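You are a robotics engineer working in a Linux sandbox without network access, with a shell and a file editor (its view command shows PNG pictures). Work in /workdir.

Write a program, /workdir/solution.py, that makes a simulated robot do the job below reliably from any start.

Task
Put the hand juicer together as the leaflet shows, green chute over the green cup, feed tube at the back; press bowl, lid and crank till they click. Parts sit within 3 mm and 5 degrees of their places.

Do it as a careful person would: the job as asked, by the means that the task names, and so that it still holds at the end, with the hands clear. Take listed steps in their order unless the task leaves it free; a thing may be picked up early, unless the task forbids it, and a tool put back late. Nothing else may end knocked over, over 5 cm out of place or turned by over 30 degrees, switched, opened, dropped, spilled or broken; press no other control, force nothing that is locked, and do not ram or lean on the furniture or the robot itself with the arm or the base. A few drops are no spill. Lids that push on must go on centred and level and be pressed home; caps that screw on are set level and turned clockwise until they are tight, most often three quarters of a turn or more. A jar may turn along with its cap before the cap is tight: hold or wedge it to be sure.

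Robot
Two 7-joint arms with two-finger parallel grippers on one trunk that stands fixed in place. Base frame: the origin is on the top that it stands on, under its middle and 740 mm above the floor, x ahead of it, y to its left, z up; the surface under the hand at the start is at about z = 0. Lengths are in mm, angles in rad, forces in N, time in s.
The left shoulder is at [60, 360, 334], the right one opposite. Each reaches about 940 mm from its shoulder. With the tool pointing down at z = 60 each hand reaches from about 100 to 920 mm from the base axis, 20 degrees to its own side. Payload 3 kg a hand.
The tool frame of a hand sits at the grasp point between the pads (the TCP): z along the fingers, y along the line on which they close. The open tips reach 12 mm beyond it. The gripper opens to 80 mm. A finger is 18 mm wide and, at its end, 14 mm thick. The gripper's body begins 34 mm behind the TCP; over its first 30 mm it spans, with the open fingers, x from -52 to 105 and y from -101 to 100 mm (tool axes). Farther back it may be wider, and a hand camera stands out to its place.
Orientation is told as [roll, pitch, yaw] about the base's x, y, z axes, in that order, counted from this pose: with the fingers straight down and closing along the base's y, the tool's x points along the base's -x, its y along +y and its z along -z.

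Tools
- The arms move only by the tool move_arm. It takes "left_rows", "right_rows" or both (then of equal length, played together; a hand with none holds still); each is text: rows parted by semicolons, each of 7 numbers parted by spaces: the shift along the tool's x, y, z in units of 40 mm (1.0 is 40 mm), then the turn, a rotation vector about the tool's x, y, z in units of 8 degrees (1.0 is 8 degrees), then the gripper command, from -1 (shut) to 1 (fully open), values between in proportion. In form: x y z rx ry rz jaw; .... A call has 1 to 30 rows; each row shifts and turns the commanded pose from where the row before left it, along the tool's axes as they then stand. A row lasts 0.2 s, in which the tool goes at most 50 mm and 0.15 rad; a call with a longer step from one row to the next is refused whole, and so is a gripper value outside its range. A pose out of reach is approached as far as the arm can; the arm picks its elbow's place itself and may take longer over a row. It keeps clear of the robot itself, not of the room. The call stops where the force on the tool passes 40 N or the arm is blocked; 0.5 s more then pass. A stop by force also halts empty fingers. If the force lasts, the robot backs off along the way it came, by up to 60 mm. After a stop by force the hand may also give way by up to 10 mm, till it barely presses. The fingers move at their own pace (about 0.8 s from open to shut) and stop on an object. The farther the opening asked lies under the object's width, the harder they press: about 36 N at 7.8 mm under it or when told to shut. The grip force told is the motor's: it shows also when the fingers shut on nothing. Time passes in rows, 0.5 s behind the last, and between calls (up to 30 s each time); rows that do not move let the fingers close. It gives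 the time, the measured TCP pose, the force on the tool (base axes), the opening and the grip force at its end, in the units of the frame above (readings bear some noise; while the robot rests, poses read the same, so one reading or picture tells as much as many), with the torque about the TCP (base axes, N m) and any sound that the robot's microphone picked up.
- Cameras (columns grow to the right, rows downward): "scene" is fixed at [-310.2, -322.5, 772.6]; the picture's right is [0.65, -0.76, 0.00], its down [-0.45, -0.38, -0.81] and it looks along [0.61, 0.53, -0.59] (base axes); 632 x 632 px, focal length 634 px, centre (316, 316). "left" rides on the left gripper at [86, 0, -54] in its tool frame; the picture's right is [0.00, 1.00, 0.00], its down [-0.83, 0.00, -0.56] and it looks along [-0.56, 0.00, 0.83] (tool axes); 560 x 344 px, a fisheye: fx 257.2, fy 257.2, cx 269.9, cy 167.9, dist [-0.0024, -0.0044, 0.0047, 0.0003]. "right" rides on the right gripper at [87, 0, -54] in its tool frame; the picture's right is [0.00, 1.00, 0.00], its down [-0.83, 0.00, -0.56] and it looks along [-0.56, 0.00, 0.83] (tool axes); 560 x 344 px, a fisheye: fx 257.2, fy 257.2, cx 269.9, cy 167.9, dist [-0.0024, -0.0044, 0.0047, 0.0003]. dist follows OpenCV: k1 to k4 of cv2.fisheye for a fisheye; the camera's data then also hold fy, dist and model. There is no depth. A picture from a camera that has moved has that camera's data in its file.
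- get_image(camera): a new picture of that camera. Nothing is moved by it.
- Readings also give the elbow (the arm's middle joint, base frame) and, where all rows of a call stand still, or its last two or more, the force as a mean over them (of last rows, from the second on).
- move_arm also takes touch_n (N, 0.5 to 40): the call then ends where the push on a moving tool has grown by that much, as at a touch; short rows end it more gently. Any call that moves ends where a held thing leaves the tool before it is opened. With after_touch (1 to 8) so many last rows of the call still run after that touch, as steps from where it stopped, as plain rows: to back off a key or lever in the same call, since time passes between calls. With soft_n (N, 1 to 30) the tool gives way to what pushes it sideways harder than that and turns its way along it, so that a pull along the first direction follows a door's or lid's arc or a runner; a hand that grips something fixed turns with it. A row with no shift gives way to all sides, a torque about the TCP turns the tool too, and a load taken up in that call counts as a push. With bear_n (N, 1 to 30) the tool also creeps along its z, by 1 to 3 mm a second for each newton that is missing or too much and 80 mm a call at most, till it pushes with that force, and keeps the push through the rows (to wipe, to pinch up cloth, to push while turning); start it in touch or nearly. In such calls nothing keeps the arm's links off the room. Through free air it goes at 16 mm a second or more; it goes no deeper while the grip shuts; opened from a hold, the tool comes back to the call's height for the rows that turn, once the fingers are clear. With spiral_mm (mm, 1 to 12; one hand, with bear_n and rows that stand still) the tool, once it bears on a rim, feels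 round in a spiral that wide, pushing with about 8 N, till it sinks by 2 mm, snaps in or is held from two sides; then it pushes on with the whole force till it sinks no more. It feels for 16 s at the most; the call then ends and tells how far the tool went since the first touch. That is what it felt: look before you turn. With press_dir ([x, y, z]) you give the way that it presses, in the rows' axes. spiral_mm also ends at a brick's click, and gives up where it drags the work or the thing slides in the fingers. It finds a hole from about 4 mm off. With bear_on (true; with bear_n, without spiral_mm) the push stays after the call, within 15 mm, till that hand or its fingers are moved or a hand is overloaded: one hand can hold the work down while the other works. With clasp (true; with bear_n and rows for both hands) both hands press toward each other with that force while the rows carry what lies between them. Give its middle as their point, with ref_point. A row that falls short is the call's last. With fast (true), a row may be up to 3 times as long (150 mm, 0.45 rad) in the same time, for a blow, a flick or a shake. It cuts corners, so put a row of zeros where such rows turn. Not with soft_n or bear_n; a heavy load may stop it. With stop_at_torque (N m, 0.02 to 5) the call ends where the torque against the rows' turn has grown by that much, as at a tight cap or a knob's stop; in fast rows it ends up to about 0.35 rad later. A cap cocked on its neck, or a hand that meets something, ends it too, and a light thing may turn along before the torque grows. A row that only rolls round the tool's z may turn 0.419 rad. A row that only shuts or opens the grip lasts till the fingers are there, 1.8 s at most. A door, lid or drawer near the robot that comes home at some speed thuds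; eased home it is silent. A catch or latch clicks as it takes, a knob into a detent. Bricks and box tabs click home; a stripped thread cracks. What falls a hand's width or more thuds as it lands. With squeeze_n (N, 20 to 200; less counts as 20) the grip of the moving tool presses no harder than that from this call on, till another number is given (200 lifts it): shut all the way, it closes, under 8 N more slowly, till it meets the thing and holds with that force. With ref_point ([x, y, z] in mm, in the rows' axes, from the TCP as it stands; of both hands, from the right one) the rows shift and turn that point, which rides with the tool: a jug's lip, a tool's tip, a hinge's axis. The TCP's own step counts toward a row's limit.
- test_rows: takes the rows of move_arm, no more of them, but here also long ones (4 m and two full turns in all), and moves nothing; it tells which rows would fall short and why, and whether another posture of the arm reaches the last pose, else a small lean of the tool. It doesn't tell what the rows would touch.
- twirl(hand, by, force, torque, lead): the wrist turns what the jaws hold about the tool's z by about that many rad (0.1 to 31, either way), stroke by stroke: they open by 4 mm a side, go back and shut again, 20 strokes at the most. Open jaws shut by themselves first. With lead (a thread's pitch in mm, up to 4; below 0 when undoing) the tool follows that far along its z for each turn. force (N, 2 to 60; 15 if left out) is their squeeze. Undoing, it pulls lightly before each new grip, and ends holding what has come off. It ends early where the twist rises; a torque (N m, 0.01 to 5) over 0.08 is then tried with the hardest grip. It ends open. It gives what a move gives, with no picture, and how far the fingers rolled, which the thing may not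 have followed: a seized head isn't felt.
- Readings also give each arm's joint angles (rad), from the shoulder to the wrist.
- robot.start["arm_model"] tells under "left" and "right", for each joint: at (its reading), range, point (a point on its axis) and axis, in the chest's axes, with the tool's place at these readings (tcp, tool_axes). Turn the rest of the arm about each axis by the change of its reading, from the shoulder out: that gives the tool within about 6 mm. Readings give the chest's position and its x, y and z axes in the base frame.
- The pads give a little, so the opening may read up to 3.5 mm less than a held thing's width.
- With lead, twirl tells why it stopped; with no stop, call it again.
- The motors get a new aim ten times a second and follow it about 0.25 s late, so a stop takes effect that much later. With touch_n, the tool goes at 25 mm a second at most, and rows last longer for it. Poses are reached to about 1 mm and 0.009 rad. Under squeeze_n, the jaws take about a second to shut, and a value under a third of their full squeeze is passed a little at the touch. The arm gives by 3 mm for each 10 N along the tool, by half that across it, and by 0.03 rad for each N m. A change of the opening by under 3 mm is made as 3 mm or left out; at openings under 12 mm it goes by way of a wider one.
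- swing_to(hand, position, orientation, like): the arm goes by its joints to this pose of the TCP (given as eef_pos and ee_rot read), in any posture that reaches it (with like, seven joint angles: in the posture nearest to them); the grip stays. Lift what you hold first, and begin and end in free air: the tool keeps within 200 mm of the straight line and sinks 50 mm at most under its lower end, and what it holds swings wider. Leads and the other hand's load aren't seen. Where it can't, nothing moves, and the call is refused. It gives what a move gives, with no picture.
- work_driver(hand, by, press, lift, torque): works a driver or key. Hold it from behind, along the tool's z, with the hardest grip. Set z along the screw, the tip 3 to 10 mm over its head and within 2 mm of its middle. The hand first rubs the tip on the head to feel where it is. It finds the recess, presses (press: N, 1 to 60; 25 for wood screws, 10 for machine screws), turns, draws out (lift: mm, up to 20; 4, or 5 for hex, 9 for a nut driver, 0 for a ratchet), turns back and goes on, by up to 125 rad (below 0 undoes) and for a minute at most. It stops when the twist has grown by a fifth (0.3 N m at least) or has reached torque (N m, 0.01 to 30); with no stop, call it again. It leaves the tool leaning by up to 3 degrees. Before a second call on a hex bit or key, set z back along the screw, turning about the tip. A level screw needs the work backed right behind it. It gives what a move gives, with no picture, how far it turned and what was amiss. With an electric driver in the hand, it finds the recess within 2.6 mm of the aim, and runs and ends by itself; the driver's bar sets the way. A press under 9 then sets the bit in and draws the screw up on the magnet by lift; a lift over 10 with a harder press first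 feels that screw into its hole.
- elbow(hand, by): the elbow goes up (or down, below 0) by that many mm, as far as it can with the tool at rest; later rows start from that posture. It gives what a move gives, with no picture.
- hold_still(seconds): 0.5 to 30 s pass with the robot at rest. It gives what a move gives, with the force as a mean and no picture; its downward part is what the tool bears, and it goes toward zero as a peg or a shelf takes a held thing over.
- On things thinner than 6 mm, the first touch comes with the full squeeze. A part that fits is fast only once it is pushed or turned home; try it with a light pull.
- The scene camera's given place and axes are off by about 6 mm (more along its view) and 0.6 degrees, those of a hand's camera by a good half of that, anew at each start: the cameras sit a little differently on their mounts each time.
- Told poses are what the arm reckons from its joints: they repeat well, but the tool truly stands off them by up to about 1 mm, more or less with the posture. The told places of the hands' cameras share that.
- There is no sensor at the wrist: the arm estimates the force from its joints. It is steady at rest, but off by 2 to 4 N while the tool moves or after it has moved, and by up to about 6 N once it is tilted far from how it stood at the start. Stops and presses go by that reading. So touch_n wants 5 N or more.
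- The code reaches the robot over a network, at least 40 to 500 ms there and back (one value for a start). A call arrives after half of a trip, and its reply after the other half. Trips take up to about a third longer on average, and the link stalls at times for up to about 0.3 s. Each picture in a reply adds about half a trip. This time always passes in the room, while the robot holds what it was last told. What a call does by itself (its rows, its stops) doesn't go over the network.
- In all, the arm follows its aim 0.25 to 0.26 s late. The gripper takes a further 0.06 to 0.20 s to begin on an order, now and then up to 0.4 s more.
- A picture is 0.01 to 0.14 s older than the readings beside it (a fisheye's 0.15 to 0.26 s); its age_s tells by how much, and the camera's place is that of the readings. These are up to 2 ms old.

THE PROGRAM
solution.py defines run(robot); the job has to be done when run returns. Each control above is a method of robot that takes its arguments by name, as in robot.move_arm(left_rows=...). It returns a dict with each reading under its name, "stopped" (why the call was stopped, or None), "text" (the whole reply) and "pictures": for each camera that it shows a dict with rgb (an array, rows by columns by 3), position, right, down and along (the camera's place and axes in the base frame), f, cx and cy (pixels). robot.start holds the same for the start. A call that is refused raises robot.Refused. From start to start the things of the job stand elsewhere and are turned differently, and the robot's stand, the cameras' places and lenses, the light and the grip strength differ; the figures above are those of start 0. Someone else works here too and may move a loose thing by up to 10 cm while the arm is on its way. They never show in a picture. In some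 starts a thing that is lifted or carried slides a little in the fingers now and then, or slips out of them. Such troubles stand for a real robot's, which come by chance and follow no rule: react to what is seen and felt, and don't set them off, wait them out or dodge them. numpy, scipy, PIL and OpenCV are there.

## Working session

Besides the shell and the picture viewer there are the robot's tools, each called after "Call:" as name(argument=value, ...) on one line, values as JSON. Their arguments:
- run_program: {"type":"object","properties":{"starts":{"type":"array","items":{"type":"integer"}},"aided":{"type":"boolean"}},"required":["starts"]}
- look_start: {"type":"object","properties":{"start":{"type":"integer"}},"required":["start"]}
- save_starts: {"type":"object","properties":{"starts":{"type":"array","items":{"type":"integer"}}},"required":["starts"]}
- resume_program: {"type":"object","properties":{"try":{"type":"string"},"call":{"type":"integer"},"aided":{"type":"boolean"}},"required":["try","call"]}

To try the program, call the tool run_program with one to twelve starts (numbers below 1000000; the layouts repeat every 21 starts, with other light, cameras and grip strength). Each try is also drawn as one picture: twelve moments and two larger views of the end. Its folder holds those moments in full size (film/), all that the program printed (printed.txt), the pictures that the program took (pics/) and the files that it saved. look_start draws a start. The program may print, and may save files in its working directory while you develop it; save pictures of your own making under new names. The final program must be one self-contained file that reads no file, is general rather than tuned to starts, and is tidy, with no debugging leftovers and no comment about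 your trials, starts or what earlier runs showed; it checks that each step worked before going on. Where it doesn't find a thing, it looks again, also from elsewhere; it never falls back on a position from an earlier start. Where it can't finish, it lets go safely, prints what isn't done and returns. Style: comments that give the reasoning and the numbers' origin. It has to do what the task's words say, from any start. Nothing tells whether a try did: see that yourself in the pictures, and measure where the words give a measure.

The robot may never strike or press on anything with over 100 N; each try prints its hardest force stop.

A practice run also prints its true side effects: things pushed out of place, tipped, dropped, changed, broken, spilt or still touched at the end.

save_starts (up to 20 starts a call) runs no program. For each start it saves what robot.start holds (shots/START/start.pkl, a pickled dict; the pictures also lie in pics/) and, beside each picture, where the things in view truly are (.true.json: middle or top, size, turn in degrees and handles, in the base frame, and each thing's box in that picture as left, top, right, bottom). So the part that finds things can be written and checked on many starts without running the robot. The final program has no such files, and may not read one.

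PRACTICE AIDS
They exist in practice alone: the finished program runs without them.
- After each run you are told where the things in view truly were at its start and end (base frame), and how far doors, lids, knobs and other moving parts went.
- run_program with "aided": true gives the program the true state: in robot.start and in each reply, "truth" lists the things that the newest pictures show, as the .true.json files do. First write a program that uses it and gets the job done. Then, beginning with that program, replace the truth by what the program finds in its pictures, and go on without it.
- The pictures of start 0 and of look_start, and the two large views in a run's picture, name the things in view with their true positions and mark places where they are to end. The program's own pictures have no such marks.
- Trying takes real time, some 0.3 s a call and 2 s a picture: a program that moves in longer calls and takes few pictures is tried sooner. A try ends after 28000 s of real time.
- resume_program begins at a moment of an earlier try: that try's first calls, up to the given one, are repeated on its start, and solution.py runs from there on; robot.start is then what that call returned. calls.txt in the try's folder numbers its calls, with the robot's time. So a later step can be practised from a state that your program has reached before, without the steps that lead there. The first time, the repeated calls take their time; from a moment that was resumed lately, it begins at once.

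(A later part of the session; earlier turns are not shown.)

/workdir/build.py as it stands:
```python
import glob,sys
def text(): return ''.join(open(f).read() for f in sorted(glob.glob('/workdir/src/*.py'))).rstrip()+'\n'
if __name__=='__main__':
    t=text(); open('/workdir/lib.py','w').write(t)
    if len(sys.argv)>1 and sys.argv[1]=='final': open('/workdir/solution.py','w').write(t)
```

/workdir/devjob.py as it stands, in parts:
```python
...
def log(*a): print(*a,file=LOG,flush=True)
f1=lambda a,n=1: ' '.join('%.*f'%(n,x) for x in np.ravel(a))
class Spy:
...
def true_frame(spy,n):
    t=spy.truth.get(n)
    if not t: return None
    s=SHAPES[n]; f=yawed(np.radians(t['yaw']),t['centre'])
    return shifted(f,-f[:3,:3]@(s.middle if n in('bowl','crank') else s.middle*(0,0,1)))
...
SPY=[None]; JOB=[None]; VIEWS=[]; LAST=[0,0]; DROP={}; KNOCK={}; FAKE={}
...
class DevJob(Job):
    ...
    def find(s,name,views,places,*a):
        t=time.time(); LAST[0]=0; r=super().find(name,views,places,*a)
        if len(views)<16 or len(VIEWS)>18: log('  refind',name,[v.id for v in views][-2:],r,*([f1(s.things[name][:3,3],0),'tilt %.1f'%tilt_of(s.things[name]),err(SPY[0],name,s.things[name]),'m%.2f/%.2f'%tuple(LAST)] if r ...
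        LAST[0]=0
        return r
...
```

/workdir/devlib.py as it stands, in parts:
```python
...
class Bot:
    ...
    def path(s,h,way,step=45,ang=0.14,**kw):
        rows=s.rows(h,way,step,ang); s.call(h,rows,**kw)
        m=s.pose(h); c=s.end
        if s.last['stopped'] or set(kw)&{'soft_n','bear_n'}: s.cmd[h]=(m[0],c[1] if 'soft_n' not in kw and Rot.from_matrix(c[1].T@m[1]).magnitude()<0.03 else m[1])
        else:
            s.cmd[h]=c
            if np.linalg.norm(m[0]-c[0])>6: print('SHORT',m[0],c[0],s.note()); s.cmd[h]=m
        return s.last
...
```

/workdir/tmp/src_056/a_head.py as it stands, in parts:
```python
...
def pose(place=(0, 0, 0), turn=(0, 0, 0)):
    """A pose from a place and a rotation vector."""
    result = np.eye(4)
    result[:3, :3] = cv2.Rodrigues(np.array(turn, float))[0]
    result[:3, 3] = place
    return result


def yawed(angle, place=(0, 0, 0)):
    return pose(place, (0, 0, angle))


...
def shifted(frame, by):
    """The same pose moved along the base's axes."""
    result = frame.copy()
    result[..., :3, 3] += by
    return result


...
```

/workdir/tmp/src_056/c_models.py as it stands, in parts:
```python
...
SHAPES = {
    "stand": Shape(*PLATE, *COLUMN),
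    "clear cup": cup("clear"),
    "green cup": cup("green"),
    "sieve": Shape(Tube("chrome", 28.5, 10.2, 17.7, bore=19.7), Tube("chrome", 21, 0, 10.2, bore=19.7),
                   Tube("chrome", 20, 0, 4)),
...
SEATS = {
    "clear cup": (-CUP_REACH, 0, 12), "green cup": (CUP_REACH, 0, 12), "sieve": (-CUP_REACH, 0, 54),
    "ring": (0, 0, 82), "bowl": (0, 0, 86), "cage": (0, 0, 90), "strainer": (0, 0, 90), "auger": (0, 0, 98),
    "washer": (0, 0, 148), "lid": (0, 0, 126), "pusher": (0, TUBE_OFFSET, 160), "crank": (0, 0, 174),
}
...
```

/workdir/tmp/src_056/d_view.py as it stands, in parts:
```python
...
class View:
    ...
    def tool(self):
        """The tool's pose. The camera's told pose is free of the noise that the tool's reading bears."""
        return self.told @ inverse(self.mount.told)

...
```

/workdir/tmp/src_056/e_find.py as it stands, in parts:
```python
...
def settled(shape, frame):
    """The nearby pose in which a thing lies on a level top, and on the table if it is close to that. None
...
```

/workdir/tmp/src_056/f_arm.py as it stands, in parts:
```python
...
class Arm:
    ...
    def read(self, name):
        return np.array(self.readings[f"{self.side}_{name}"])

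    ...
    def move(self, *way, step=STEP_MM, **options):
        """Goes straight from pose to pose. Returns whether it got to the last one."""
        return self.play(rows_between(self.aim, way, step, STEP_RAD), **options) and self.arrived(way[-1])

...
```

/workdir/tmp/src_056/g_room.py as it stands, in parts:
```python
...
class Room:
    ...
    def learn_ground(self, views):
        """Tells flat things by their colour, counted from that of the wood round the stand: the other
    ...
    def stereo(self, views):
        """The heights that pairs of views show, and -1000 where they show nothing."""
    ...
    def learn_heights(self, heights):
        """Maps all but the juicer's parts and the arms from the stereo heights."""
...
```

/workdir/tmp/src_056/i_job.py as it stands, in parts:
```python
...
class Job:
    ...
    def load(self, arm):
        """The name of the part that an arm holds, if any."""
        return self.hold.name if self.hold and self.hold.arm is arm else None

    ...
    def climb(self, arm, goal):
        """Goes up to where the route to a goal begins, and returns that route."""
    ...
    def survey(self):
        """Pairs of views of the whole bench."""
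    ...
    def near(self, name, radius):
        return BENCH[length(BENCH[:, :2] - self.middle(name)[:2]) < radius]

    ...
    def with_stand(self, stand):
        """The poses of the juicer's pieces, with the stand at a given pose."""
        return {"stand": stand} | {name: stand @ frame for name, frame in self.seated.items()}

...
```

```bash
cd /workdir && sed -n '/def press/,$p' src/i_job.py && cat > tmp/sheet.py <<'E'
import glob,cv2,sys,numpy as np
num=lambda f:int(f.split('/')[-1].split('_')[0])
d,a,b=sys.argv[1],int(sys.argv[2]),int(sys.argv[3]); k=float(sys.argv[4]); n=int(1320/(560*k))
fs=[f for f in sorted(glob.glob('/workdir/runs/%s/pics/*.png'%d),key=num) if 'scene' not in f and a<=num(f)<=b]
print(len(fs)); fs=fs[::int(sys.argv[5])] if len(sys.argv)>5 else fs
ims=[cv2.putText(cv2.resize(cv2.imread(f),None,fx=k,fy=k,interpolation=cv2.INTER_AREA),f.split('/')[-1][:-4],(3,13),0,0.45,(0,255,255),1) for f in fs]
ims+=[ims[0]*0]*(-len(ims)%n); cv2.imwrite('/workdir/tmp/o.png',np.vstack([np.hstack(ims[i:i+n]) for i in range(0,len(ims),n)]))
E
ls runs/058_start316/pics | grep png | sed 's/_.*//' | sort -n | awk '$1>520' | tr '\n' ' '
```

```text
    def press(self, name):
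        """Pushes a part down with the fingertips till it clicks."""
        push = PRESSES[name]
        spot = self.spot(name, self.things[name], grips=[push])
        if not (carry := self.plan(spot, spot)):
            raise Setback(f"there is no way to press the {name}")
        arm = carry.first.arm
        arm.opening = push.opening
        self.travel(arm, shifted(carry.first.tool, 25 * UP))
        self.check_stand([arm.look()])
        if length((self.things[name] - spot.frame)[:3, 3]) > 10:
            raise Setback("the stand has moved")
        tool = self.things[name] @ carry.first.local
        # These clips take about 20 N and lock where they are as they snap, so a brisk push seats them deepest.
        # The late stop adds some 15 N to it. At 3 mm for each 10 N, the arm's give is part of the way.
        for force, step in ((22, 5), (33, 1.5)):
            arm.move(shifted(tool, 6 * UP))
            arm.move(shifted(tool, -24 * UP), touch_n=force, step=step)
            arm.move(shifted(tool, 6 * UP))
            if any(arm.clicked for arm in self.arms):
                self.seated[name][2, 3] = SEATS[name][2]
                return
        raise Setback(f"the {name} doesn't click")

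    # -- The leaflet's steps ----------------------------------------------------------------------

    def clear_the_way(self):
        """Sees to it that no part will be hard to take or to put once the juicer has grown."""
        for name in self.undone():
            if self.hardship([name], self.things["stand"]) > AWKWARD + 1:
                self.make_room(name)
        for name in reversed(self.undone()):
            direct = Carry(self.spot(name, self.things[name], things=self.by_then(name)), self.seat_spot(name)).cost
            if direct > AWKWARD:
                self.set_aside(name, direct - 1)
        self.cleared = True

    def bring(self, name):
        """Gets a part to its seat, or at least one move nearer to it."""
        if name == "clear cup" and self.things["sieve"][2, 3] > 40:
            # The sieve is still in the cup, and hides it from the camera and the fingers.
            self.things[name] = self.things["sieve"] @ pose(np.subtract(SEATS[name], SEATS["sieve"]))
            if self.set_aside("sieve"):
                return
        is_near = length(self.middle(name) - apply(self.seat(name), SHAPES[name].middle)) < 8
        if is_near and self.sits(name, two(self.looks_at(name))):
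            return
        start, seat = self.spot(name, self.things[name]), self.seat_spot(name)
        if carry := self.plan(start, seat):
            for arm in self.arms:
                arm.clicked = False
            self.carry_out(carry)
            if self.sits(name, [carry.last.arm.look()]):
                return
            # It gets a second look, and may turn out to be cocked.
            self.tumbled.add(name)
            self.shaken = name == "sieve"
            raise Setback(f"the {name} doesn't seem to sit in its place")
        # The seat is out of reach, or the part needs another grasp, or something is in the hand's way.
        if not (seat.cost > AWKWARD and self.make_room(name) or self.set_aside(name)
                or any(map(self.set_aside, self.hindrances(name))) or self.make_room(name)):
            self.lost.add(name)
            if name in self.trusted and seat.cost < np.inf:
                self.drag(name)
            else:
                # The map may be wrong, or what was found may not be the part at all.
                self.room.doubt_round(name)
                self.refuted.append((name, self.things[name][:3, 3], 0.7))
            raise Setback(f"there is no way to take the {name}")

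    def hindrances(self, name):
        """The fewest loose parts without which a hand could get at both a part and its seat."""
        ends = np.array([self.middle(name), self.seat(name)[:3, 3]])
        loose = sorted(SEATS.keys() - {name, *self.seated}, key=lambda other: length(self.middle(other) - ends).min())
        for group in itertools.chain(*(itertools.combinations(loose[:4], count) for count in (1, 2, 4))):
            rest = {other: frame for other, frame in self.things.items() if other not in group}
            spots = self.spot(name, self.things[name], things=rest), self.seat_spot(name, rest)
            if Carry(*spots).cost < np.inf or self.spot(name, self.things[name]).cost == np.inf > spots[0].cost:
                return group
        return ()

    def inspect(self):
        """Makes sure that the cups and the sieve, which nothing holds, haven't been knocked out of place.
        A sieve that sits vouches for the cup under it."""
        for name in self.seated.keys() & {"green cup", "sieve" if "sieve" in self.seated else "clear cup"}:
            looks = self.looks_at(name)
            self.check_stand(views := two(looks))
            del self.seated[name]
            # One poor pair of pictures is no reason to take the juicer apart again.
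            if not (self.sits(name, views, 2.5) or self.sits(name, two(looks), 2.5)):
                print(f"The {name} has been knocked out of place.")
                self.lost.add(name)
                self.tumbled.discard(name)
                if name == "sieve":
                    del self.seated["clear cup"]
        self.shaken = False

    def undone(self):
        """The parts that aren't home yet, in the leaflet's order."""
        return [name for name, seat in SEATS.items() if name not in self.seated or self.seated[name][2, 3] > seat[2]]

    def advance(self, name):
        """Does the next thing that a part needs."""
        (self.press if name in self.seated else self.bring)(name)
        # The cups are checked before the bowl's outlets cover them, and at the very end.
        self.shaken |= self.undone()[:1] in ([], ["bowl"]) and name not in self.undone()

    def work(self):
        moves = collections.Counter()
        while self.undone() or self.shaken:
            name = (self.undone() or ["juicer"])[0]
            moves[name] += 1
            if moves[name] > PATIENCE:
                raise Setback(f"the {name} has been tried too often")
            try:
                if self.hold:
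                    self.put_down()
                self.climb(self.busy, self.busy.aim)
                self.recover()
                if not self.cleared:
                    self.clear_the_way()
                elif self.shaken:
                    self.inspect()
                elif name in self.undone():
                    self.advance(name)
            except Setback as setback:
                print(f"Trying again, as {setback}.")

    def finish(self):
        """Frees the hands and takes them clear of everything."""
        with contextlib.suppress(Setback):
            if self.hold:
                self.put_down()
        for arm in self.arms:
            with contextlib.suppress(Setback):
                self.park(arm)


def run(robot):
    job = Job(robot)
    try:
        job.begin()
        job.work()
    except (Setback, robot.Refused) as setback:
        print(f"Stopped, as {setback}. Not done: {', '.join(job.undone()) or 'the last check'}.")
    job.finish()
522 525 532 535 542 553 556 572 583 593 596 602 605 610 613 618 621 631 634 640 643 648 651 656 659 664 667 673 679 684 689 696 701 710 715 723 728 736 741 750 755 766 769 774 777 782 785 790 793 803 807 812 815 820 823 828 831 836 839 941 946 949 958 979 982 988 1101 1104 1115 1118 1269 1272 1284 1287 1439 1442 1454 1457 1626 1629 1640 1643 1796 1799 1810 1813 1966 1969 1981 1984 2149 2152 
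```

View /workdir/runs/058_start316/film.png

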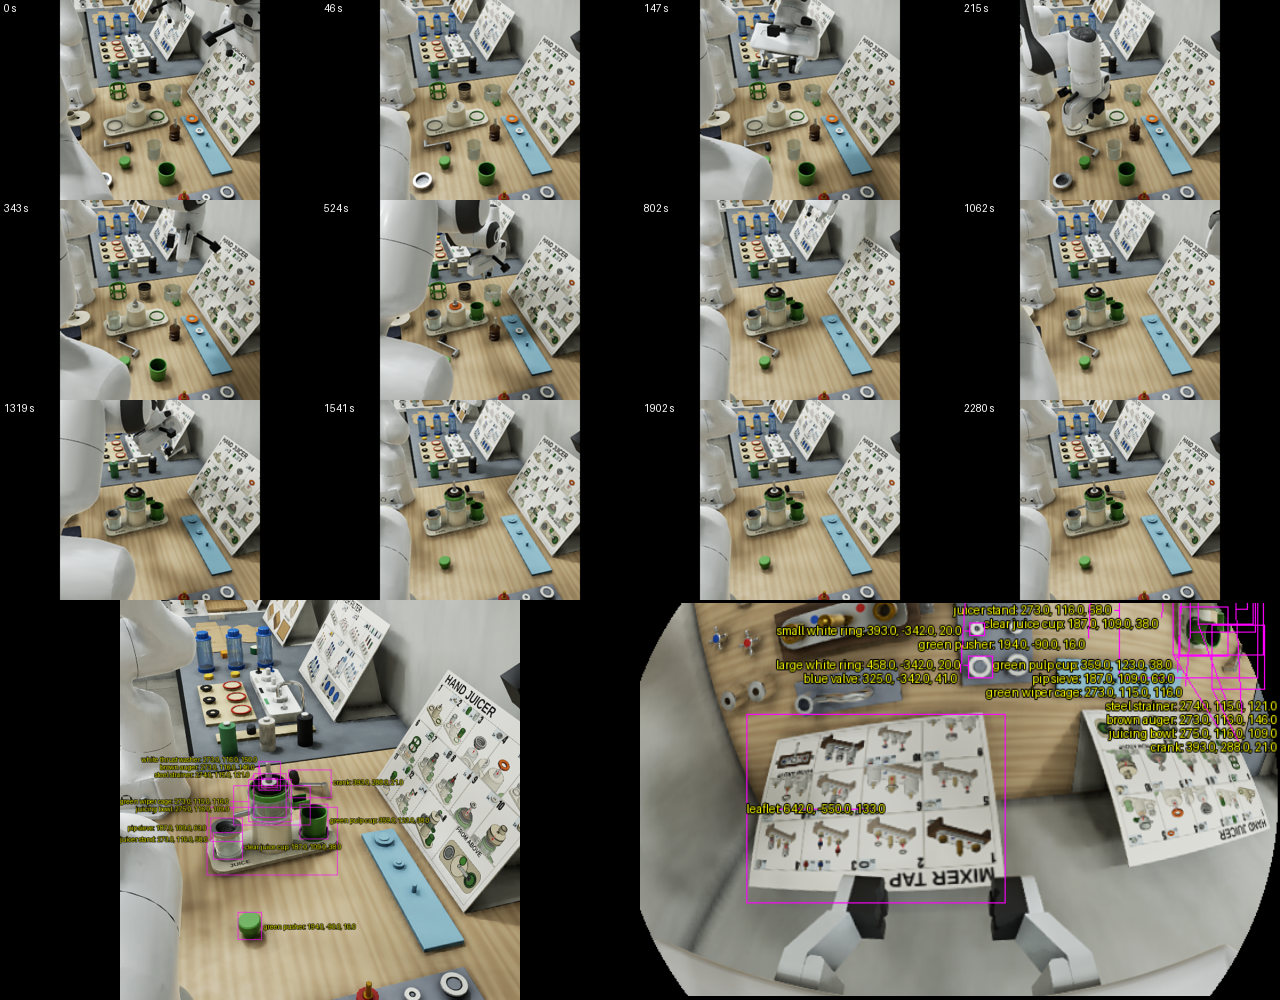

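```bash
cd /workdir && python3 - <<'E'
import glob,cv2,json,numpy as np
ids=[542,553,556,572,583,673,679,803,807,941,946,949,958,979,982,988,1101,1104,1115,1118,1269,1284,1966,1981,2149]
ims=[]
for i in ids:
    f=[f for f in glob.glob('/workdir/runs/058_start316/pics/%03d_*.png'%i)][0]; c=json.load(open(f[:-4]+'.json'))
    im=cv2.resize(cv2.imread(f),None,fx=0.47,fy=0.47,interpolation=cv2.INTER_AREA); ims.append(cv2.putText(im,f.split('/')[-1][:-4]+' %d %d %d'%tuple(c['position']),(3,13),0,0.45,(0,255,255),1))
cv2.imwrite('/workdir/tmp/o.png',np.vstack([np.hstack(ims[i:i+5]) for i in range(0,len(ims),5)]))
E
sed -n 553,575p runs/058_start316/calls.txt | tr '\n' ';'; wc -l runs/058_start316/calls.txt
```

```text
553 803.0 s move_arm;554 803.9 s move_arm;555 804.0 s get_image;556 806.0 s move_arm;557 806.9 s move_arm;558 807.1 s get_image;559 808.2 s move_arm;560 811.1 s swing_to;561 812.0 s move_arm;562 813.0 s move_arm;563 813.1 s get_image;564 815.1 s move_arm;565 816.0 s move_arm;566 816.2 s get_image;567 817.3 s move_arm;568 819.9 s swing_to;569 820.8 s move_arm;570 821.7 s move_arm;571 821.9 s get_image;572 823.3 s move_arm;573 824.2 s move_arm;574 824.4 s get_image;575 825.5 s move_arm;2100 runs/058_start316/calls.txt
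```

View /workdir/tmp/o.png

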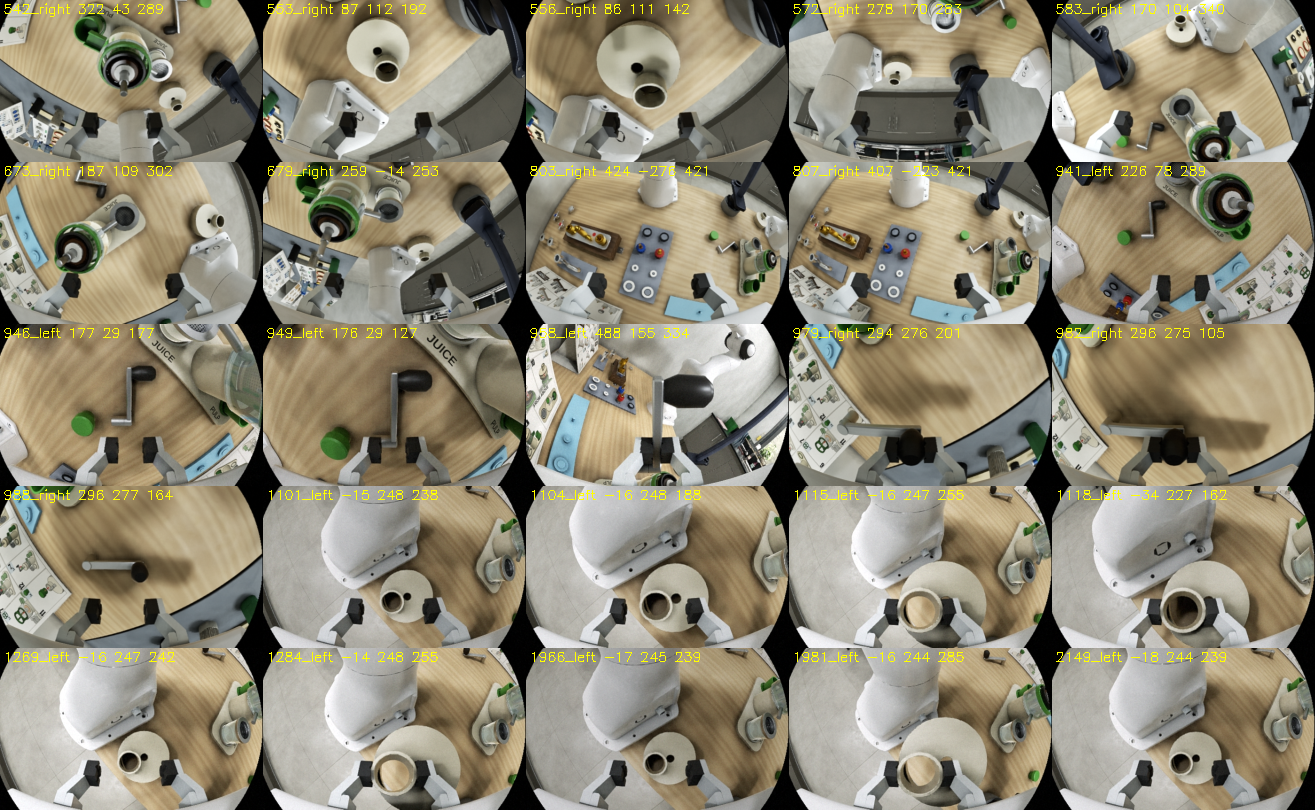

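```bash
cd /workdir && awk 'NR>=950 && NR<=1290 {print $1,$2,$4}' runs/058_start316/calls.txt | awk '{if($3!=p){printf "%s%s@%s:%s", (n>1?"x" n " ":" "),$1,$2,substr($3,1,4); n=0} n++; p=$3}'; echo; sed -n 1,150p src/f_arm.py
```

```text
 950@1354.1:testx52 1002@1375.7:move 1003@1378.8:swinx2 1005@1383.4:move 1006@1383.7:testx20 1026@1394.1:move 1027@1396.1:swinx14 1041@1417.3:movex2 1043@1418.4:get_ 1044@1421.7:movex2 1046@1422.8:get_ 1047@1425.7:movex5 1052@1433.0:test 1053@1434.1:move 1054@1436.3:swin 1055@1437.2:move 1056@1437.4:get_ 1057@1439.0:movex2 1059@1440.1:get_ 1060@1441.2:movex6 1066@1451.0:swinx14 1080@1472.8:move 1081@1473.1:testx110 1191@1533.3:move 1192@1534.7:swinx14 1206@1556.2:movex2 1208@1557.3:get_ 1209@1560.8:movex2 1211@1561.9:get_ 1212@1565.1:movex5 1217@1571.4:testx2 1219@1572.8:move 1220@1574.2:swin 1221@1575.2:move 1222@1575.3:get_ 1223@1576.9:movex2 1225@1578.0:get_ 1226@1579.0:movex6 1232@1588.8:swinx14 1246@1609.4:move 1247@1609.8:test
# ---------------------------------------------------------------------------------------------
# Arms

# move_arm's units, and steps a little under its limits of 50 mm and 0.15 rad a row.
ROW_MM, ROW_RAD = 40.0, np.radians(8)
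STEP_MM, STEP_RAD = 45.0, 0.14
FULLY_OPEN = 80.0
# The gripper's body and the last joint, in the tool's frame. Their points lie too close for the auger's pin to pass.
BODY_SOLIDS = [*BODY_BOXES, Tube("hand", 48, -290, -105)]
BODY = np.float32(Shape(*BODY_SOLIDS).cloud(11))
# The forearm, in a frame at the wrist with x toward the elbow. Along z, the wrist's axis, it
# stands far out toward the robot's middle.
FOREARM = np.float32(Shape(Tube("hand", 53, -56, 130), Box("hand", (0, 150), (-45, 45), (45, 125)),
                           Tube("hand", 60, 110, 250, frame=pose(turn=(0, np.pi / 2, 0)))).cloud(13))


class Kinematics:
    """An arm's joints, to tell comfortable tool poses from strained ones for many poses at once."""

    # Elbow up, forearm sloping down, fingers straight down.
    PLAIN = np.array([0, 0.2, 0, 2.2, 0, 1.15, 0])

    def __init__(self, model, chest):
        self.at, self.axes = np.array(model["at"]), unit(np.array(model["axis"]))
        self.points = apply(chest, model["point"])
        self.low, self.high = np.array(model["range"]).T
        self.tool = chest @ pose(model["tcp"], Rotation.from_matrix(np.transpose(model["tool_axes"])).as_rotvec())
        self.shoulder = self.points[0]

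    def chain(self, angles):
        """For each set of joint angles: the tool's pose, and a point and the direction of each axis."""
        frames = np.tile(np.eye(4), (len(angles), 1, 1))
        points, axes = [], []
        for point, axis, turns in zip(self.points, self.axes, (angles - self.at).T):
            points.append(frames[:, :3, :3] @ point + frames[:, :3, 3])
            axes.append(frames[:, :3, :3] @ axis)
            frames = frames @ about(point, turns[:, None] * axis)
        return frames @ self.tool, np.stack(points, 1), np.stack(axes, 1)

    def hull(self, angles):
        """For each set of joint angles: points on the arm from the fingers' roots to near the elbow."""
        tools, points, axes = self.chain(angles)
        # The left arm is the right one's mirror image.
        mirror = np.sign(self.shoulder[1])
        x, z = mirror * axes[:, 4], -mirror * axes[:, 5]
        forearms = FOREARM @ np.float32(np.stack([x, np.cross(z, x), z], 1)) + np.float32(points[:, None, 5])
        return np.hstack([np.float32(apply(tools, BODY)), forearms])

    def bearing(self, tools):
        return np.arctan2(tools[..., 1, 3] - self.shoulder[1], tools[..., 0, 3] - self.shoulder[0])

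    def solve(self, tools):
        """Joint angles for the poses, with the elbow as upright as may be, and how strained each
        posture is (infinite where there is none)."""
        angles = np.tile(self.PLAIN, (len(tools), 1))
        up_first, up_last = np.sign(self.chain(angles[:1])[2][0, [0, 6], 2])
        angles[:, 0] = up_first * self.bearing(tools)
        roll = up_last * (np.arctan2(-tools[:, 0, 1], tools[:, 1, 1]) - self.bearing(tools))
        middle = (self.low[6] + self.high[6]) / 2
        angles[:, 6] = middle + wrap(roll - middle)
        for _ in range(20):
            now, points, axes = self.chain(angles)
            # 300 mm weigh as much as a rad.
            jacobian = np.concatenate([np.cross(axes, now[:, None, :3, 3] - points) / 300, axes], 2)
            error = np.hstack([(tools - now)[:, :3, 3] / 300, rotvec(tools @ inverse(now))])
            beyond = angles - np.clip(angles, self.low + 0.1, self.high - 0.1)
            springs = 0.3 * (beyond != 0) + 2e-4 * (np.arange(7) == 2)
            slack = np.where(beyond != 0, beyond, angles)
            normal = jacobian @ jacobian.transpose(0, 2, 1) + (springs + 2e-3)[..., None] * np.eye(7)
            step = np.linalg.solve(normal, jacobian @ error[..., None] - (springs * slack)[..., None])[..., 0]
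            angles += step / np.maximum(1, np.abs(step).max(1, keepdims=True) / 0.4)
        margins = np.hstack([angles - self.low, self.high - angles])
        strain = 4 * np.exp(-margins / 0.12).sum(1) + angles[:, 2] ** 2 + 0.15 * angles[:, 4] ** 2
        return angles, np.where((length(error) < 0.004) & (margins.min(1) > 0.07), strain, np.inf)

    def between(self, start, goal):
        """Joint angles that lead evenly from one pose to another: round the arm's own foot, and the
        way round that the wrist can take."""
        first, last = self.solve(np.array([start, goal]))[0]
        return np.linspace(first, last, int(np.abs(last - first).max() / 0.045) + 2)

    def stages(self, start, goal, count):
        """The two poses and some on the way between them, at most count steps of 0.045 rad apart."""
        angles = self.between(start, goal)
        return np.array([start, *self.chain(angles[spread(0, len(angles) - 1, count).astype(int)])[0][1:-1], goal])


def rows_between(start, way, step_mm, step_rad):
    """The shifts and turns, in the tool's axes, that lead from a pose straight through the given ones."""
    rows = []
    for goal in way:
        shift, turn = goal[:3, 3] - start[:3, 3], rotvec(inverse(start) @ goal)
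        count = int(max(1, np.ceil(length(shift) / step_mm), np.ceil(length(turn) / step_rad)))
        for done in range(count):
            axes = (start @ pose(turn=turn * done / count))[:3, :3]
            rows.append([*(shift @ axes / count / ROW_MM), *(turn / count / ROW_RAD)])
        start = goal
    return rows


class Arm:
    def __init__(self, robot, side, readings):
        """readings is the dict of the latest readings, which both arms keep up to date."""
        self.robot, self.side, self.readings = robot, side, readings
        chest = pose(readings["chest position"], Rotation.from_matrix(np.transpose(readings["chest axes"])).as_rotvec())
        self.kinematics = Kinematics(readings["arm_model"][side], chest)
        self.mount = Mount()
        # Rows count from the commanded pose, which the robot doesn't tell: it is kept track of here.
        self.aim = self.tool
        self.opening = FULLY_OPEN
        self.clicked = False
        # Poses at which something went wrong, so that they and their like are shunned.
        self.snags = []

    def read(self, name):
        return np.array(self.readings[f"{self.side}_{name}"])

    @property
    def tool(self):
        return pose(self.read("eef_pos"), Rotation.from_euler("xyz", self.read("ee_rot")).as_rotvec()) @ FINGERS_DOWN

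    @property
    def width(self):
        return float(self.read("width"))

    def text(self, rows):
        jaw = self.opening / FULLY_OPEN * 2 - 1
        return {f"{self.side}_rows": ";".join(" ".join(f"{value:.5f}" for value in [*row, jaw]) for row in rows)}

    def note(self, reply):
        """Takes in a reply. Returns whether the call ran to its end."""
        self.readings.update(reply)
        self.clicked |= any(word in reply.get("heard", "") for word in ("snap", "click"))
        if reply["stopped"] or any("out of reach" in key for key in reply):
            # The robot then takes the place where it is for the commanded one.
            self.aim = self.tool
            return False
        return True

    def play(self, rows, **options):
        """Runs rows in as many calls as it takes. Returns whether all of them ran to their end."""
        return all(self.note(self.robot.move_arm(**self.text(rows[first:first + 30]), **options))
                   for first in range(0, len(rows), 30))

    def arrived(self, goal):
        gap = inverse(goal) @ self.tool
        # In free air a gap means that the count has gone astray; under a load it is the arm's give.
        astray = (length(gap[:3, 3]) > 2.5 or length(rotvec(gap)) > 0.015) and length(self.read("ft_force")) < 9
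        self.aim = self.tool if astray else goal
        return length(gap[:3, 3]) < 6
```

```bash
cd /workdir && python3 build.py >/dev/null; cat > solution.py <<'E'
import sys; sys.path.insert(0,'/workdir')
import devjob, lib, pickle
from devjob import *
def run(robot):
    spy=SPY[0]=Spy(robot); job=JOB[0]=DevJob(spy)
    _note=Arm.note
    def note(arm,reply):
        r=_note(arm,reply)
        if job.hold: log('        note',spy.n,arm.side,f1(arm.tool[:3,3],0),'q',f1(arm.read('joint angles'),2),r,reply['stopped'],[ (k,str(reply[k])[:80]) for k in reply if 'reach' in k])
        return r
    Arm.note=note
    _route=Job.route
    def route(s,arm,goal):
        w=_route(s,arm,goal)
        if s.hold and sys._getframe(1).f_code.co_name=='climb': log('        route',' | '.join(f1(x[:3,3],0) for x in w))
        return w
    Job.route=route
    def begin():
        job.busy=job.arms[1]; job.climb(job.busy,job.busy.aim)
        views=job.survey(); heights=job.room.stereo(views)
        stand=yawed(np.radians(5),(273,116,0))
        job.seated={n:pose(SEATS[n]) for n in list(SEATS)[:9]}
        job.things.update(job.with_stand(stand))
        for n in ('lid','pusher','crank'): job.things[n]=true_frame(spy,n)
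        log(spy.truth['lid'])
        job.things['crank']=settled(SHAPES['crank'],yawed(np.radians(135),(420,261,0))@pose(turn=(0,0.3,0)))
        job.find('crank',views,job.near('crank',100)); job.find('lid',views,job.near('lid',40))
        job.room.learn_ground(views); job.room.learn_heights(heights); job.cleared=True; job.trusted.add('lid'); job.tumbled.add('lid')
    job.begin=begin; lib.PATIENCE=2
    DevJob.save0=DevJob.save
    def save(s,t):
        b=s.__dict__.pop('begin',None); DevJob.save0(s,t)
    DevJob.save=save
    lib.Job=lambda robot:job
    try: lib.run(spy)
    except Exception: log(traceback.format_exc())
E
```

```text
(no output)
```

Call:
resume_program(try="058_start316", call=949, aided=true)

```text
start 316: the program ran to its end; ended at 1358 s after 12 calls; force stops 0; side effects: none; picture: runs/059_start316/film.png
truly, at the start (base frame, mm): juicer stand middle [273.0, 116.0, 58.0], turned 5.0 degrees; clear juice cup middle [297.0, -68.0, 26.0], turned -98.0 degrees; green pulp cup middle [308.0, -177.0, 26.0], turned -107.0 degrees; pip sieve middle [118.0, -138.0, 9.0], turned -170.0 degrees; orange sealing ring middle [486.0, 62.0, 20.0], turned -90.0 degrees; green wiper cage middle [234.0, 330.0, 26.0], turned -65.0 degrees; steel strainer middle [346.0, 284.0, 31.0], turned 84.0 degrees; brown auger middle [391.0, -4.0, 48.0], turned 61.0 degrees; white thrust washer middle [485.0, -13.0, 20.0], turned -90.0 degrees; green pusher middle [194.0, -90.0, 16.0], turned -31.0 degrees; juicing bowl middle [468.0, 252.0, 23.0], turned -90.0 degrees; juicer lid middle [56.0, 169.0, 26.0], turned 71.0 degrees; crank middle [181.0, 2.0, 9.0], turned -2.0 degrees; swan-neck spout middle [426.0, 588.0, 79.0], turned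 -90.0 degrees; black cartridge middle [441.0, 510.0, 44.0], turned -90.0 degrees; white cartridge middle [341.0, 510.0, 44.0], turned -90.0 degrees
truly, at the end (base frame, mm): juicer stand middle [273.0, 116.0, 58.0], turned 5.0 degrees; clear juice cup middle [187.0, 109.0, 38.0], turned -125.0 degrees; green pulp cup middle [359.0, 123.0, 38.0], turned 164.0 degrees; pip sieve middle [187.0, 109.0, 63.0], turned 180.0 degrees; orange sealing ring middle [273.0, 116.0, 84.0], turned 34.0 degrees; green wiper cage middle [273.0, 115.0, 116.0], turned 130.0 degrees; steel strainer middle [274.0, 115.0, 121.0], turned 89.0 degrees; brown auger middle [273.0, 116.0, 146.0], turned 171.0 degrees; white thrust washer middle [273.0, 116.0, 150.0], turned 18.0 degrees; juicing bowl middle [275.0, 116.0, 109.0], turned 5.0 degrees; juicer lid middle [-9.0, 223.0, 26.0], turned 66.0 degrees; crank middle [394.0, 289.0, 21.0], turned 136.0 degrees; white cartridge middle [341.0, 510.0, 44.0], turned -90.0 degrees; black cartridge middle [441.0, 510.0, 44.0], turned -90.0 degrees; green cartridge middle [241.0, 510.0, 44.0], turned -90.0 degrees; swan-neck spout middle [426.0, 588.0, 79.0], turned -90.0 degrees
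Stopped, as the right arm didn't get to [ 458. -400.  460.]. Not done: clear cup, green cup, sieve, ring, bowl, cage, strainer, auger, washer, lid, pusher, crank.
```

```bash
cd /workdir && cp tmp/final_056.py solution.py; grep -v "fit \|test:" runs/059_start316/log.txt | cut -c1-260 | head -70; grep -c "test:" runs/059_start316/log.txt; grep "test:" runs/059_start316/log.txt | cut -c1-200 | sed -n '1p;10p;30p'
```

```text
      #1 t1354 r {} pos 363.5 316.3 212.9 F 0.8 0.6 1.5 w 79.7   ['right hand out of reach, approached as far as the arm can']
      #5 t1356 r {} pos 362.6 315.4 236.3 F 1.5 -0.3 2.4 w 79.7   ['right hand out of reach, approached as far as the arm can']
  !! the right arm didn't get to [ 458. -400.  460.]
      #9 t1358 r {} pos 361.0 312.7 255.3 F 0.9 2.1 1.3 w 79.7   ['right hand out of reach, approached as far as the arm can']
  !! the right arm didn't get to [ 458. -400.  460.]
9
      #2 test: right hand would fall short: row 1, 2 (row 1: the arm is stretched; short by 100.0 mm and 0.0 rad; no clear posture reaches the last pose from here; it does with the tool turned by [0.5
```

```bash
cd /workdir && cp runs/059_start316/solution.py solution.py && python3 - <<'E'
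s=open('solution.py').read()
s=s.replace("job.busy=job.arms[1]; job.climb(job.busy,job.busy.aim)","job.busy=a=job.arms[1]; a.move(shifted(a.aim,(0,0,60))); a.move(shifted(a.aim,(0,-100,130))); a.move(shifted(a.aim,(0,-150,60)))")
open('solution.py','w').write(s)
E
grep -c "(0,-150,60)" solution.py
```

```text
1
```

Call:
resume_program(try="058_start316", call=949, aided=true)

```text
start 316: the program ran to its end; ended at 1665 s after 243 calls; force stops 0; side effects: none; picture: runs/060_start316/film.png
truly, at the start (base frame, mm): juicer stand middle [273.0, 116.0, 58.0], turned 5.0 degrees; clear juice cup middle [297.0, -68.0, 26.0], turned -98.0 degrees; green pulp cup middle [308.0, -177.0, 26.0], turned -107.0 degrees; pip sieve middle [118.0, -138.0, 9.0], turned -170.0 degrees; orange sealing ring middle [486.0, 62.0, 20.0], turned -90.0 degrees; green wiper cage middle [234.0, 330.0, 26.0], turned -65.0 degrees; steel strainer middle [346.0, 284.0, 31.0], turned 84.0 degrees; brown auger middle [391.0, -4.0, 48.0], turned 61.0 degrees; white thrust washer middle [485.0, -13.0, 20.0], turned -90.0 degrees; green pusher middle [194.0, -90.0, 16.0], turned -31.0 degrees; juicing bowl middle [468.0, 252.0, 23.0], turned -90.0 degrees; juicer lid middle [56.0, 169.0, 26.0], turned 71.0 degrees; crank middle [181.0, 2.0, 9.0], turned -2.0 degrees; swan-neck spout middle [426.0, 588.0, 79.0], turned -90.0 degrees; black cartridge middle [441.0, 510.0, 44.0], turned -90.0 degrees; white cartridge middle [341.0, 510.0, 44.0], turned -90.0 degrees
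truly, at the end (base frame, mm): juicer stand middle [273.0, 116.0, 58.0], turned 5.0 degrees; clear juice cup middle [187.0, 109.0, 38.0], turned -125.0 degrees; green pulp cup middle [359.0, 123.0, 38.0], turned 164.0 degrees; pip sieve middle [187.0, 109.0, 63.0], turned 180.0 degrees; green wiper cage middle [273.0, 115.0, 116.0], turned 130.0 degrees; steel strainer middle [274.0, 115.0, 121.0], turned 89.0 degrees; brown auger middle [273.0, 116.0, 146.0], turned 171.0 degrees; white thrust washer middle [273.0, 116.0, 150.0], turned 18.0 degrees; green pusher middle [194.0, -90.0, 16.0], turned -31.0 degrees; juicing bowl middle [275.0, 116.0, 109.0], turned 5.0 degrees; juicer lid middle [-9.0, 223.0, 26.0], turned 66.0 degrees; crank middle [320.0, -44.0, 21.0], turned 45.0 degrees; leaflet middle [642.0, -550.0, 133.0], turned -90.0 degrees; large white ring middle [458.0, -342.0, 20.0], turned -90.0 degrees; small white ring middle [393.0, -342.0, 20.0], turned -90.0 degrees; blue valve middle [325.0, -342.0, 41.0], turned -90.0 degrees
Stopped, as the lid has been tried too often. Not done: lid, pusher, crank.
```

```bash
cd /workdir && cp tmp/final_056.py solution.py; grep -v "fit \|test:" runs/060_start316/log.txt | cut -c1-260 | head -70; grep -c "test:" runs/060_start316/log.txt; grep "test:" runs/060_start316/log.txt | cut -c1-200 | sed -n '1p;10p;30p'
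```

```text
{'name': 'juicer lid', 'centre': [-9.0, 223.0, 26.0], 'size': [92.0, 92.0, 52.0], 'yaw': 66.0, 'tilt': 0, 'foot_top_z': [0.0, 52.0]}
== lid call 86 t1463 real 77
  no plan
  no plan
  no plan
  no plan
  no plan
  plan crank right grip 1 cost 1.6 lean 0.30 0.31 to 285 -77 2
      REFUSED #141 swing_to 363 320 130 it found no way there; nothing moved
    sight confirm crank [18, 19] merit 0.47 score 0.62 at 426.2 257.0 2.5 step -0.8 -0.4 0.4 err -2.0 1.3 -0.4
      #146 t1542 r {'touch_n': 6.0} pos 363.0 319.2 71.3 F -0.8 1.3 3.8 w 51.7   []
    sight confirm crank [18, 19, 20] merit 0.48 score 0.63 at 426.3 256.9 3.0 step -0.1 -0.2 1.0 err -1.7 1.2 0.2
      #149 t1547 r {'touch_n': 6.0} pos 363.9 318.8 32.4 F -1.2 0.8 2.4 w 51.7   []
      #150 t1548 r {'squeeze_n': 200} pos 362.9 318.8 32.6 F -1.2 0.6 2.7 w 20.9   []
        route 363 319 204 | 392 172 245 | 348 -13 252
        note 151 right 364 319 204 q 1.00 0.90 0.37 1.06 -0.56 1.40 -2.54 True None []
        note 152 right 391 172 244 q 1.01 0.44 0.04 1.65 -0.14 1.26 -2.09 True None []
        note 153 right 348 -14 252 q 0.90 -0.02 -0.04 2.27 0.02 1.20 -1.50 True None []
        note 154 right 348 -14 252 q 0.90 -0.02 -0.04 2.26 0.02 1.20 -1.51 True None []
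    held err 0.0 0.6 1.1 stand err 0.0 0.0 0.0 y0.0
        note 156 right 349 -14 43 q 0.87 0.42 0.00 2.33 0.03 0.70 -1.52 True None []
        note 157 right 348 -14 42 q 0.87 0.42 0.00 2.33 0.03 0.70 -1.52 True None []
    held err -0.5 0.6 0.6 stand err 0.0 0.0 0.0 y0.0
        note 159 right 350 -14 39 q 0.87 0.43 0.00 2.32 0.03 0.69 -1.52 True None []
      #160 t1561 r {'touch_n': 6.0} pos 349.7 -13.9 32.7 F 0.3 1.9 4.7 w 20.9 stopped in row 5 (right hand): TOUCH  []
        note 160 right 350 -14 33 q 0.86 0.45 0.01 2.32 0.03 0.68 -1.52 False stopped in row 5 (right hand): the force on the tool changed by as much as was asked; the commanded pose now lies on the row's line, as far along as the tool got []
    sight confirm crank [23] merit 0.42 score 0.59 at 285.9 -76.2 2.3 step -0.7 0.7 0.2 err -0.5 1.8 -0.6
== lid call 165 t1566 real 251
  no plan
  no plan
  no plan
  no plan
  no plan
  plan crank right grip 1 cost 1.6 lean 0.30 0.31 to 285 -77 2
    sight confirm crank [24, 25] merit 0.40 score 0.58 at 286.2 -76.3 1.9 step 0.0 0.1 -0.3 err -0.5 1.9 -1.1
      #222 t1640 r {'touch_n': 6.0} pos 349.0 -12.2 70.0 F 0.5 0.7 2.7 w 51.9   []
    sight confirm crank [24, 25, 26] merit 0.41 score 0.57 at 286.1 -76.3 2.8 step 0.1 -0.3 0.6 err -0.4 1.6 -0.2
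      #225 t1644 r {'touch_n': 6.0} pos 348.5 -13.0 31.8 F 0.8 1.5 4.3 w 51.9   []
      #226 t1645 r {'squeeze_n': 200} pos 348.5 -13.1 31.8 F 1.0 1.3 4.4 w 20.9   []
        route 349 -13 190 | 348 -14 191
        note 227 right 350 -13 190 q 0.83 0.09 0.04 2.31 0.02 1.05 -1.51 True None []
        note 228 right 349 -13 191 q 0.83 0.09 0.04 2.31 0.02 1.05 -1.50 True None []
        note 229 right 349 -13 191 q 0.83 0.09 0.04 2.31 0.02 1.05 -1.50 True None []
    held err -1.1 0.6 0.8 stand err 0.0 0.0 0.0 y0.0
        note 231 right 348 -14 43 q 0.86 0.42 0.01 2.32 0.02 0.71 -1.52 True None []
        note 232 right 348 -14 42 q 0.86 0.42 0.01 2.32 0.02 0.71 -1.52 True None []
    held err -0.1 1.1 0.6 stand err 0.0 0.0 0.0 y0.0
        note 234 right 348 -13 38 q 0.87 0.43 0.01 2.32 0.01 0.69 -1.50 True None []
      #235 t1655 r {'touch_n': 6.0} pos 348.0 -13.3 32.1 F -1.7 0.8 4.6 w 20.9 stopped in row 5 (right hand): TOUCH  []
        note 235 right 348 -13 32 q 0.87 0.45 0.01 2.32 0.01 0.68 -1.50 False stopped in row 5 (right hand): the force on the tool changed by as much as was asked; the commanded pose now lies on the row's line, as far along as the tool got []
    sight confirm crank [29] merit 0.41 score 0.59 at 286.1 -76.7 2.4 step -0.4 0.1 0.3 err -0.4 1.3 -0.5
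  !! the lid has been tried too often
60
      #88 test: right hand would fall short: row 5, 6, 7, 8, 9, 10 (row 5: the arm would meet the other arm; short by 273.0 mm and 0.541 rad; no clear posture reaches the last pose from here)
      #101 test: right hand would fall short: row 5, 6, 7, 8, 9, 10 (row 5: the arm would meet the other arm; short by 232.0 mm and 0.14 rad; no clear posture reaches the last pose from here)
      #131 test: right hand would fall short: row 5, 6, 7, 8, 9, 10 (row 5: the arm would meet the other arm; short by 193.0 mm and 0.122 rad; no clear posture reaches the last pose from here; it does
```

```bash
cd /workdir && md5sum solution.py tmp/final_056.py runs/058_start316/solution.py && python3 tmp/hid.py 58:312:336:68 58:313:358:202 58:314:298:135 58:315:348:175
```

```text
5ba0ea91f0639039e0786c34a2eb1a10  solution.py
5ba0ea91f0639039e0786c34a2eb1a10  tmp/final_056.py
5ba0ea91f0639039e0786c34a2eb1a10  runs/058_start316/solution.py
```

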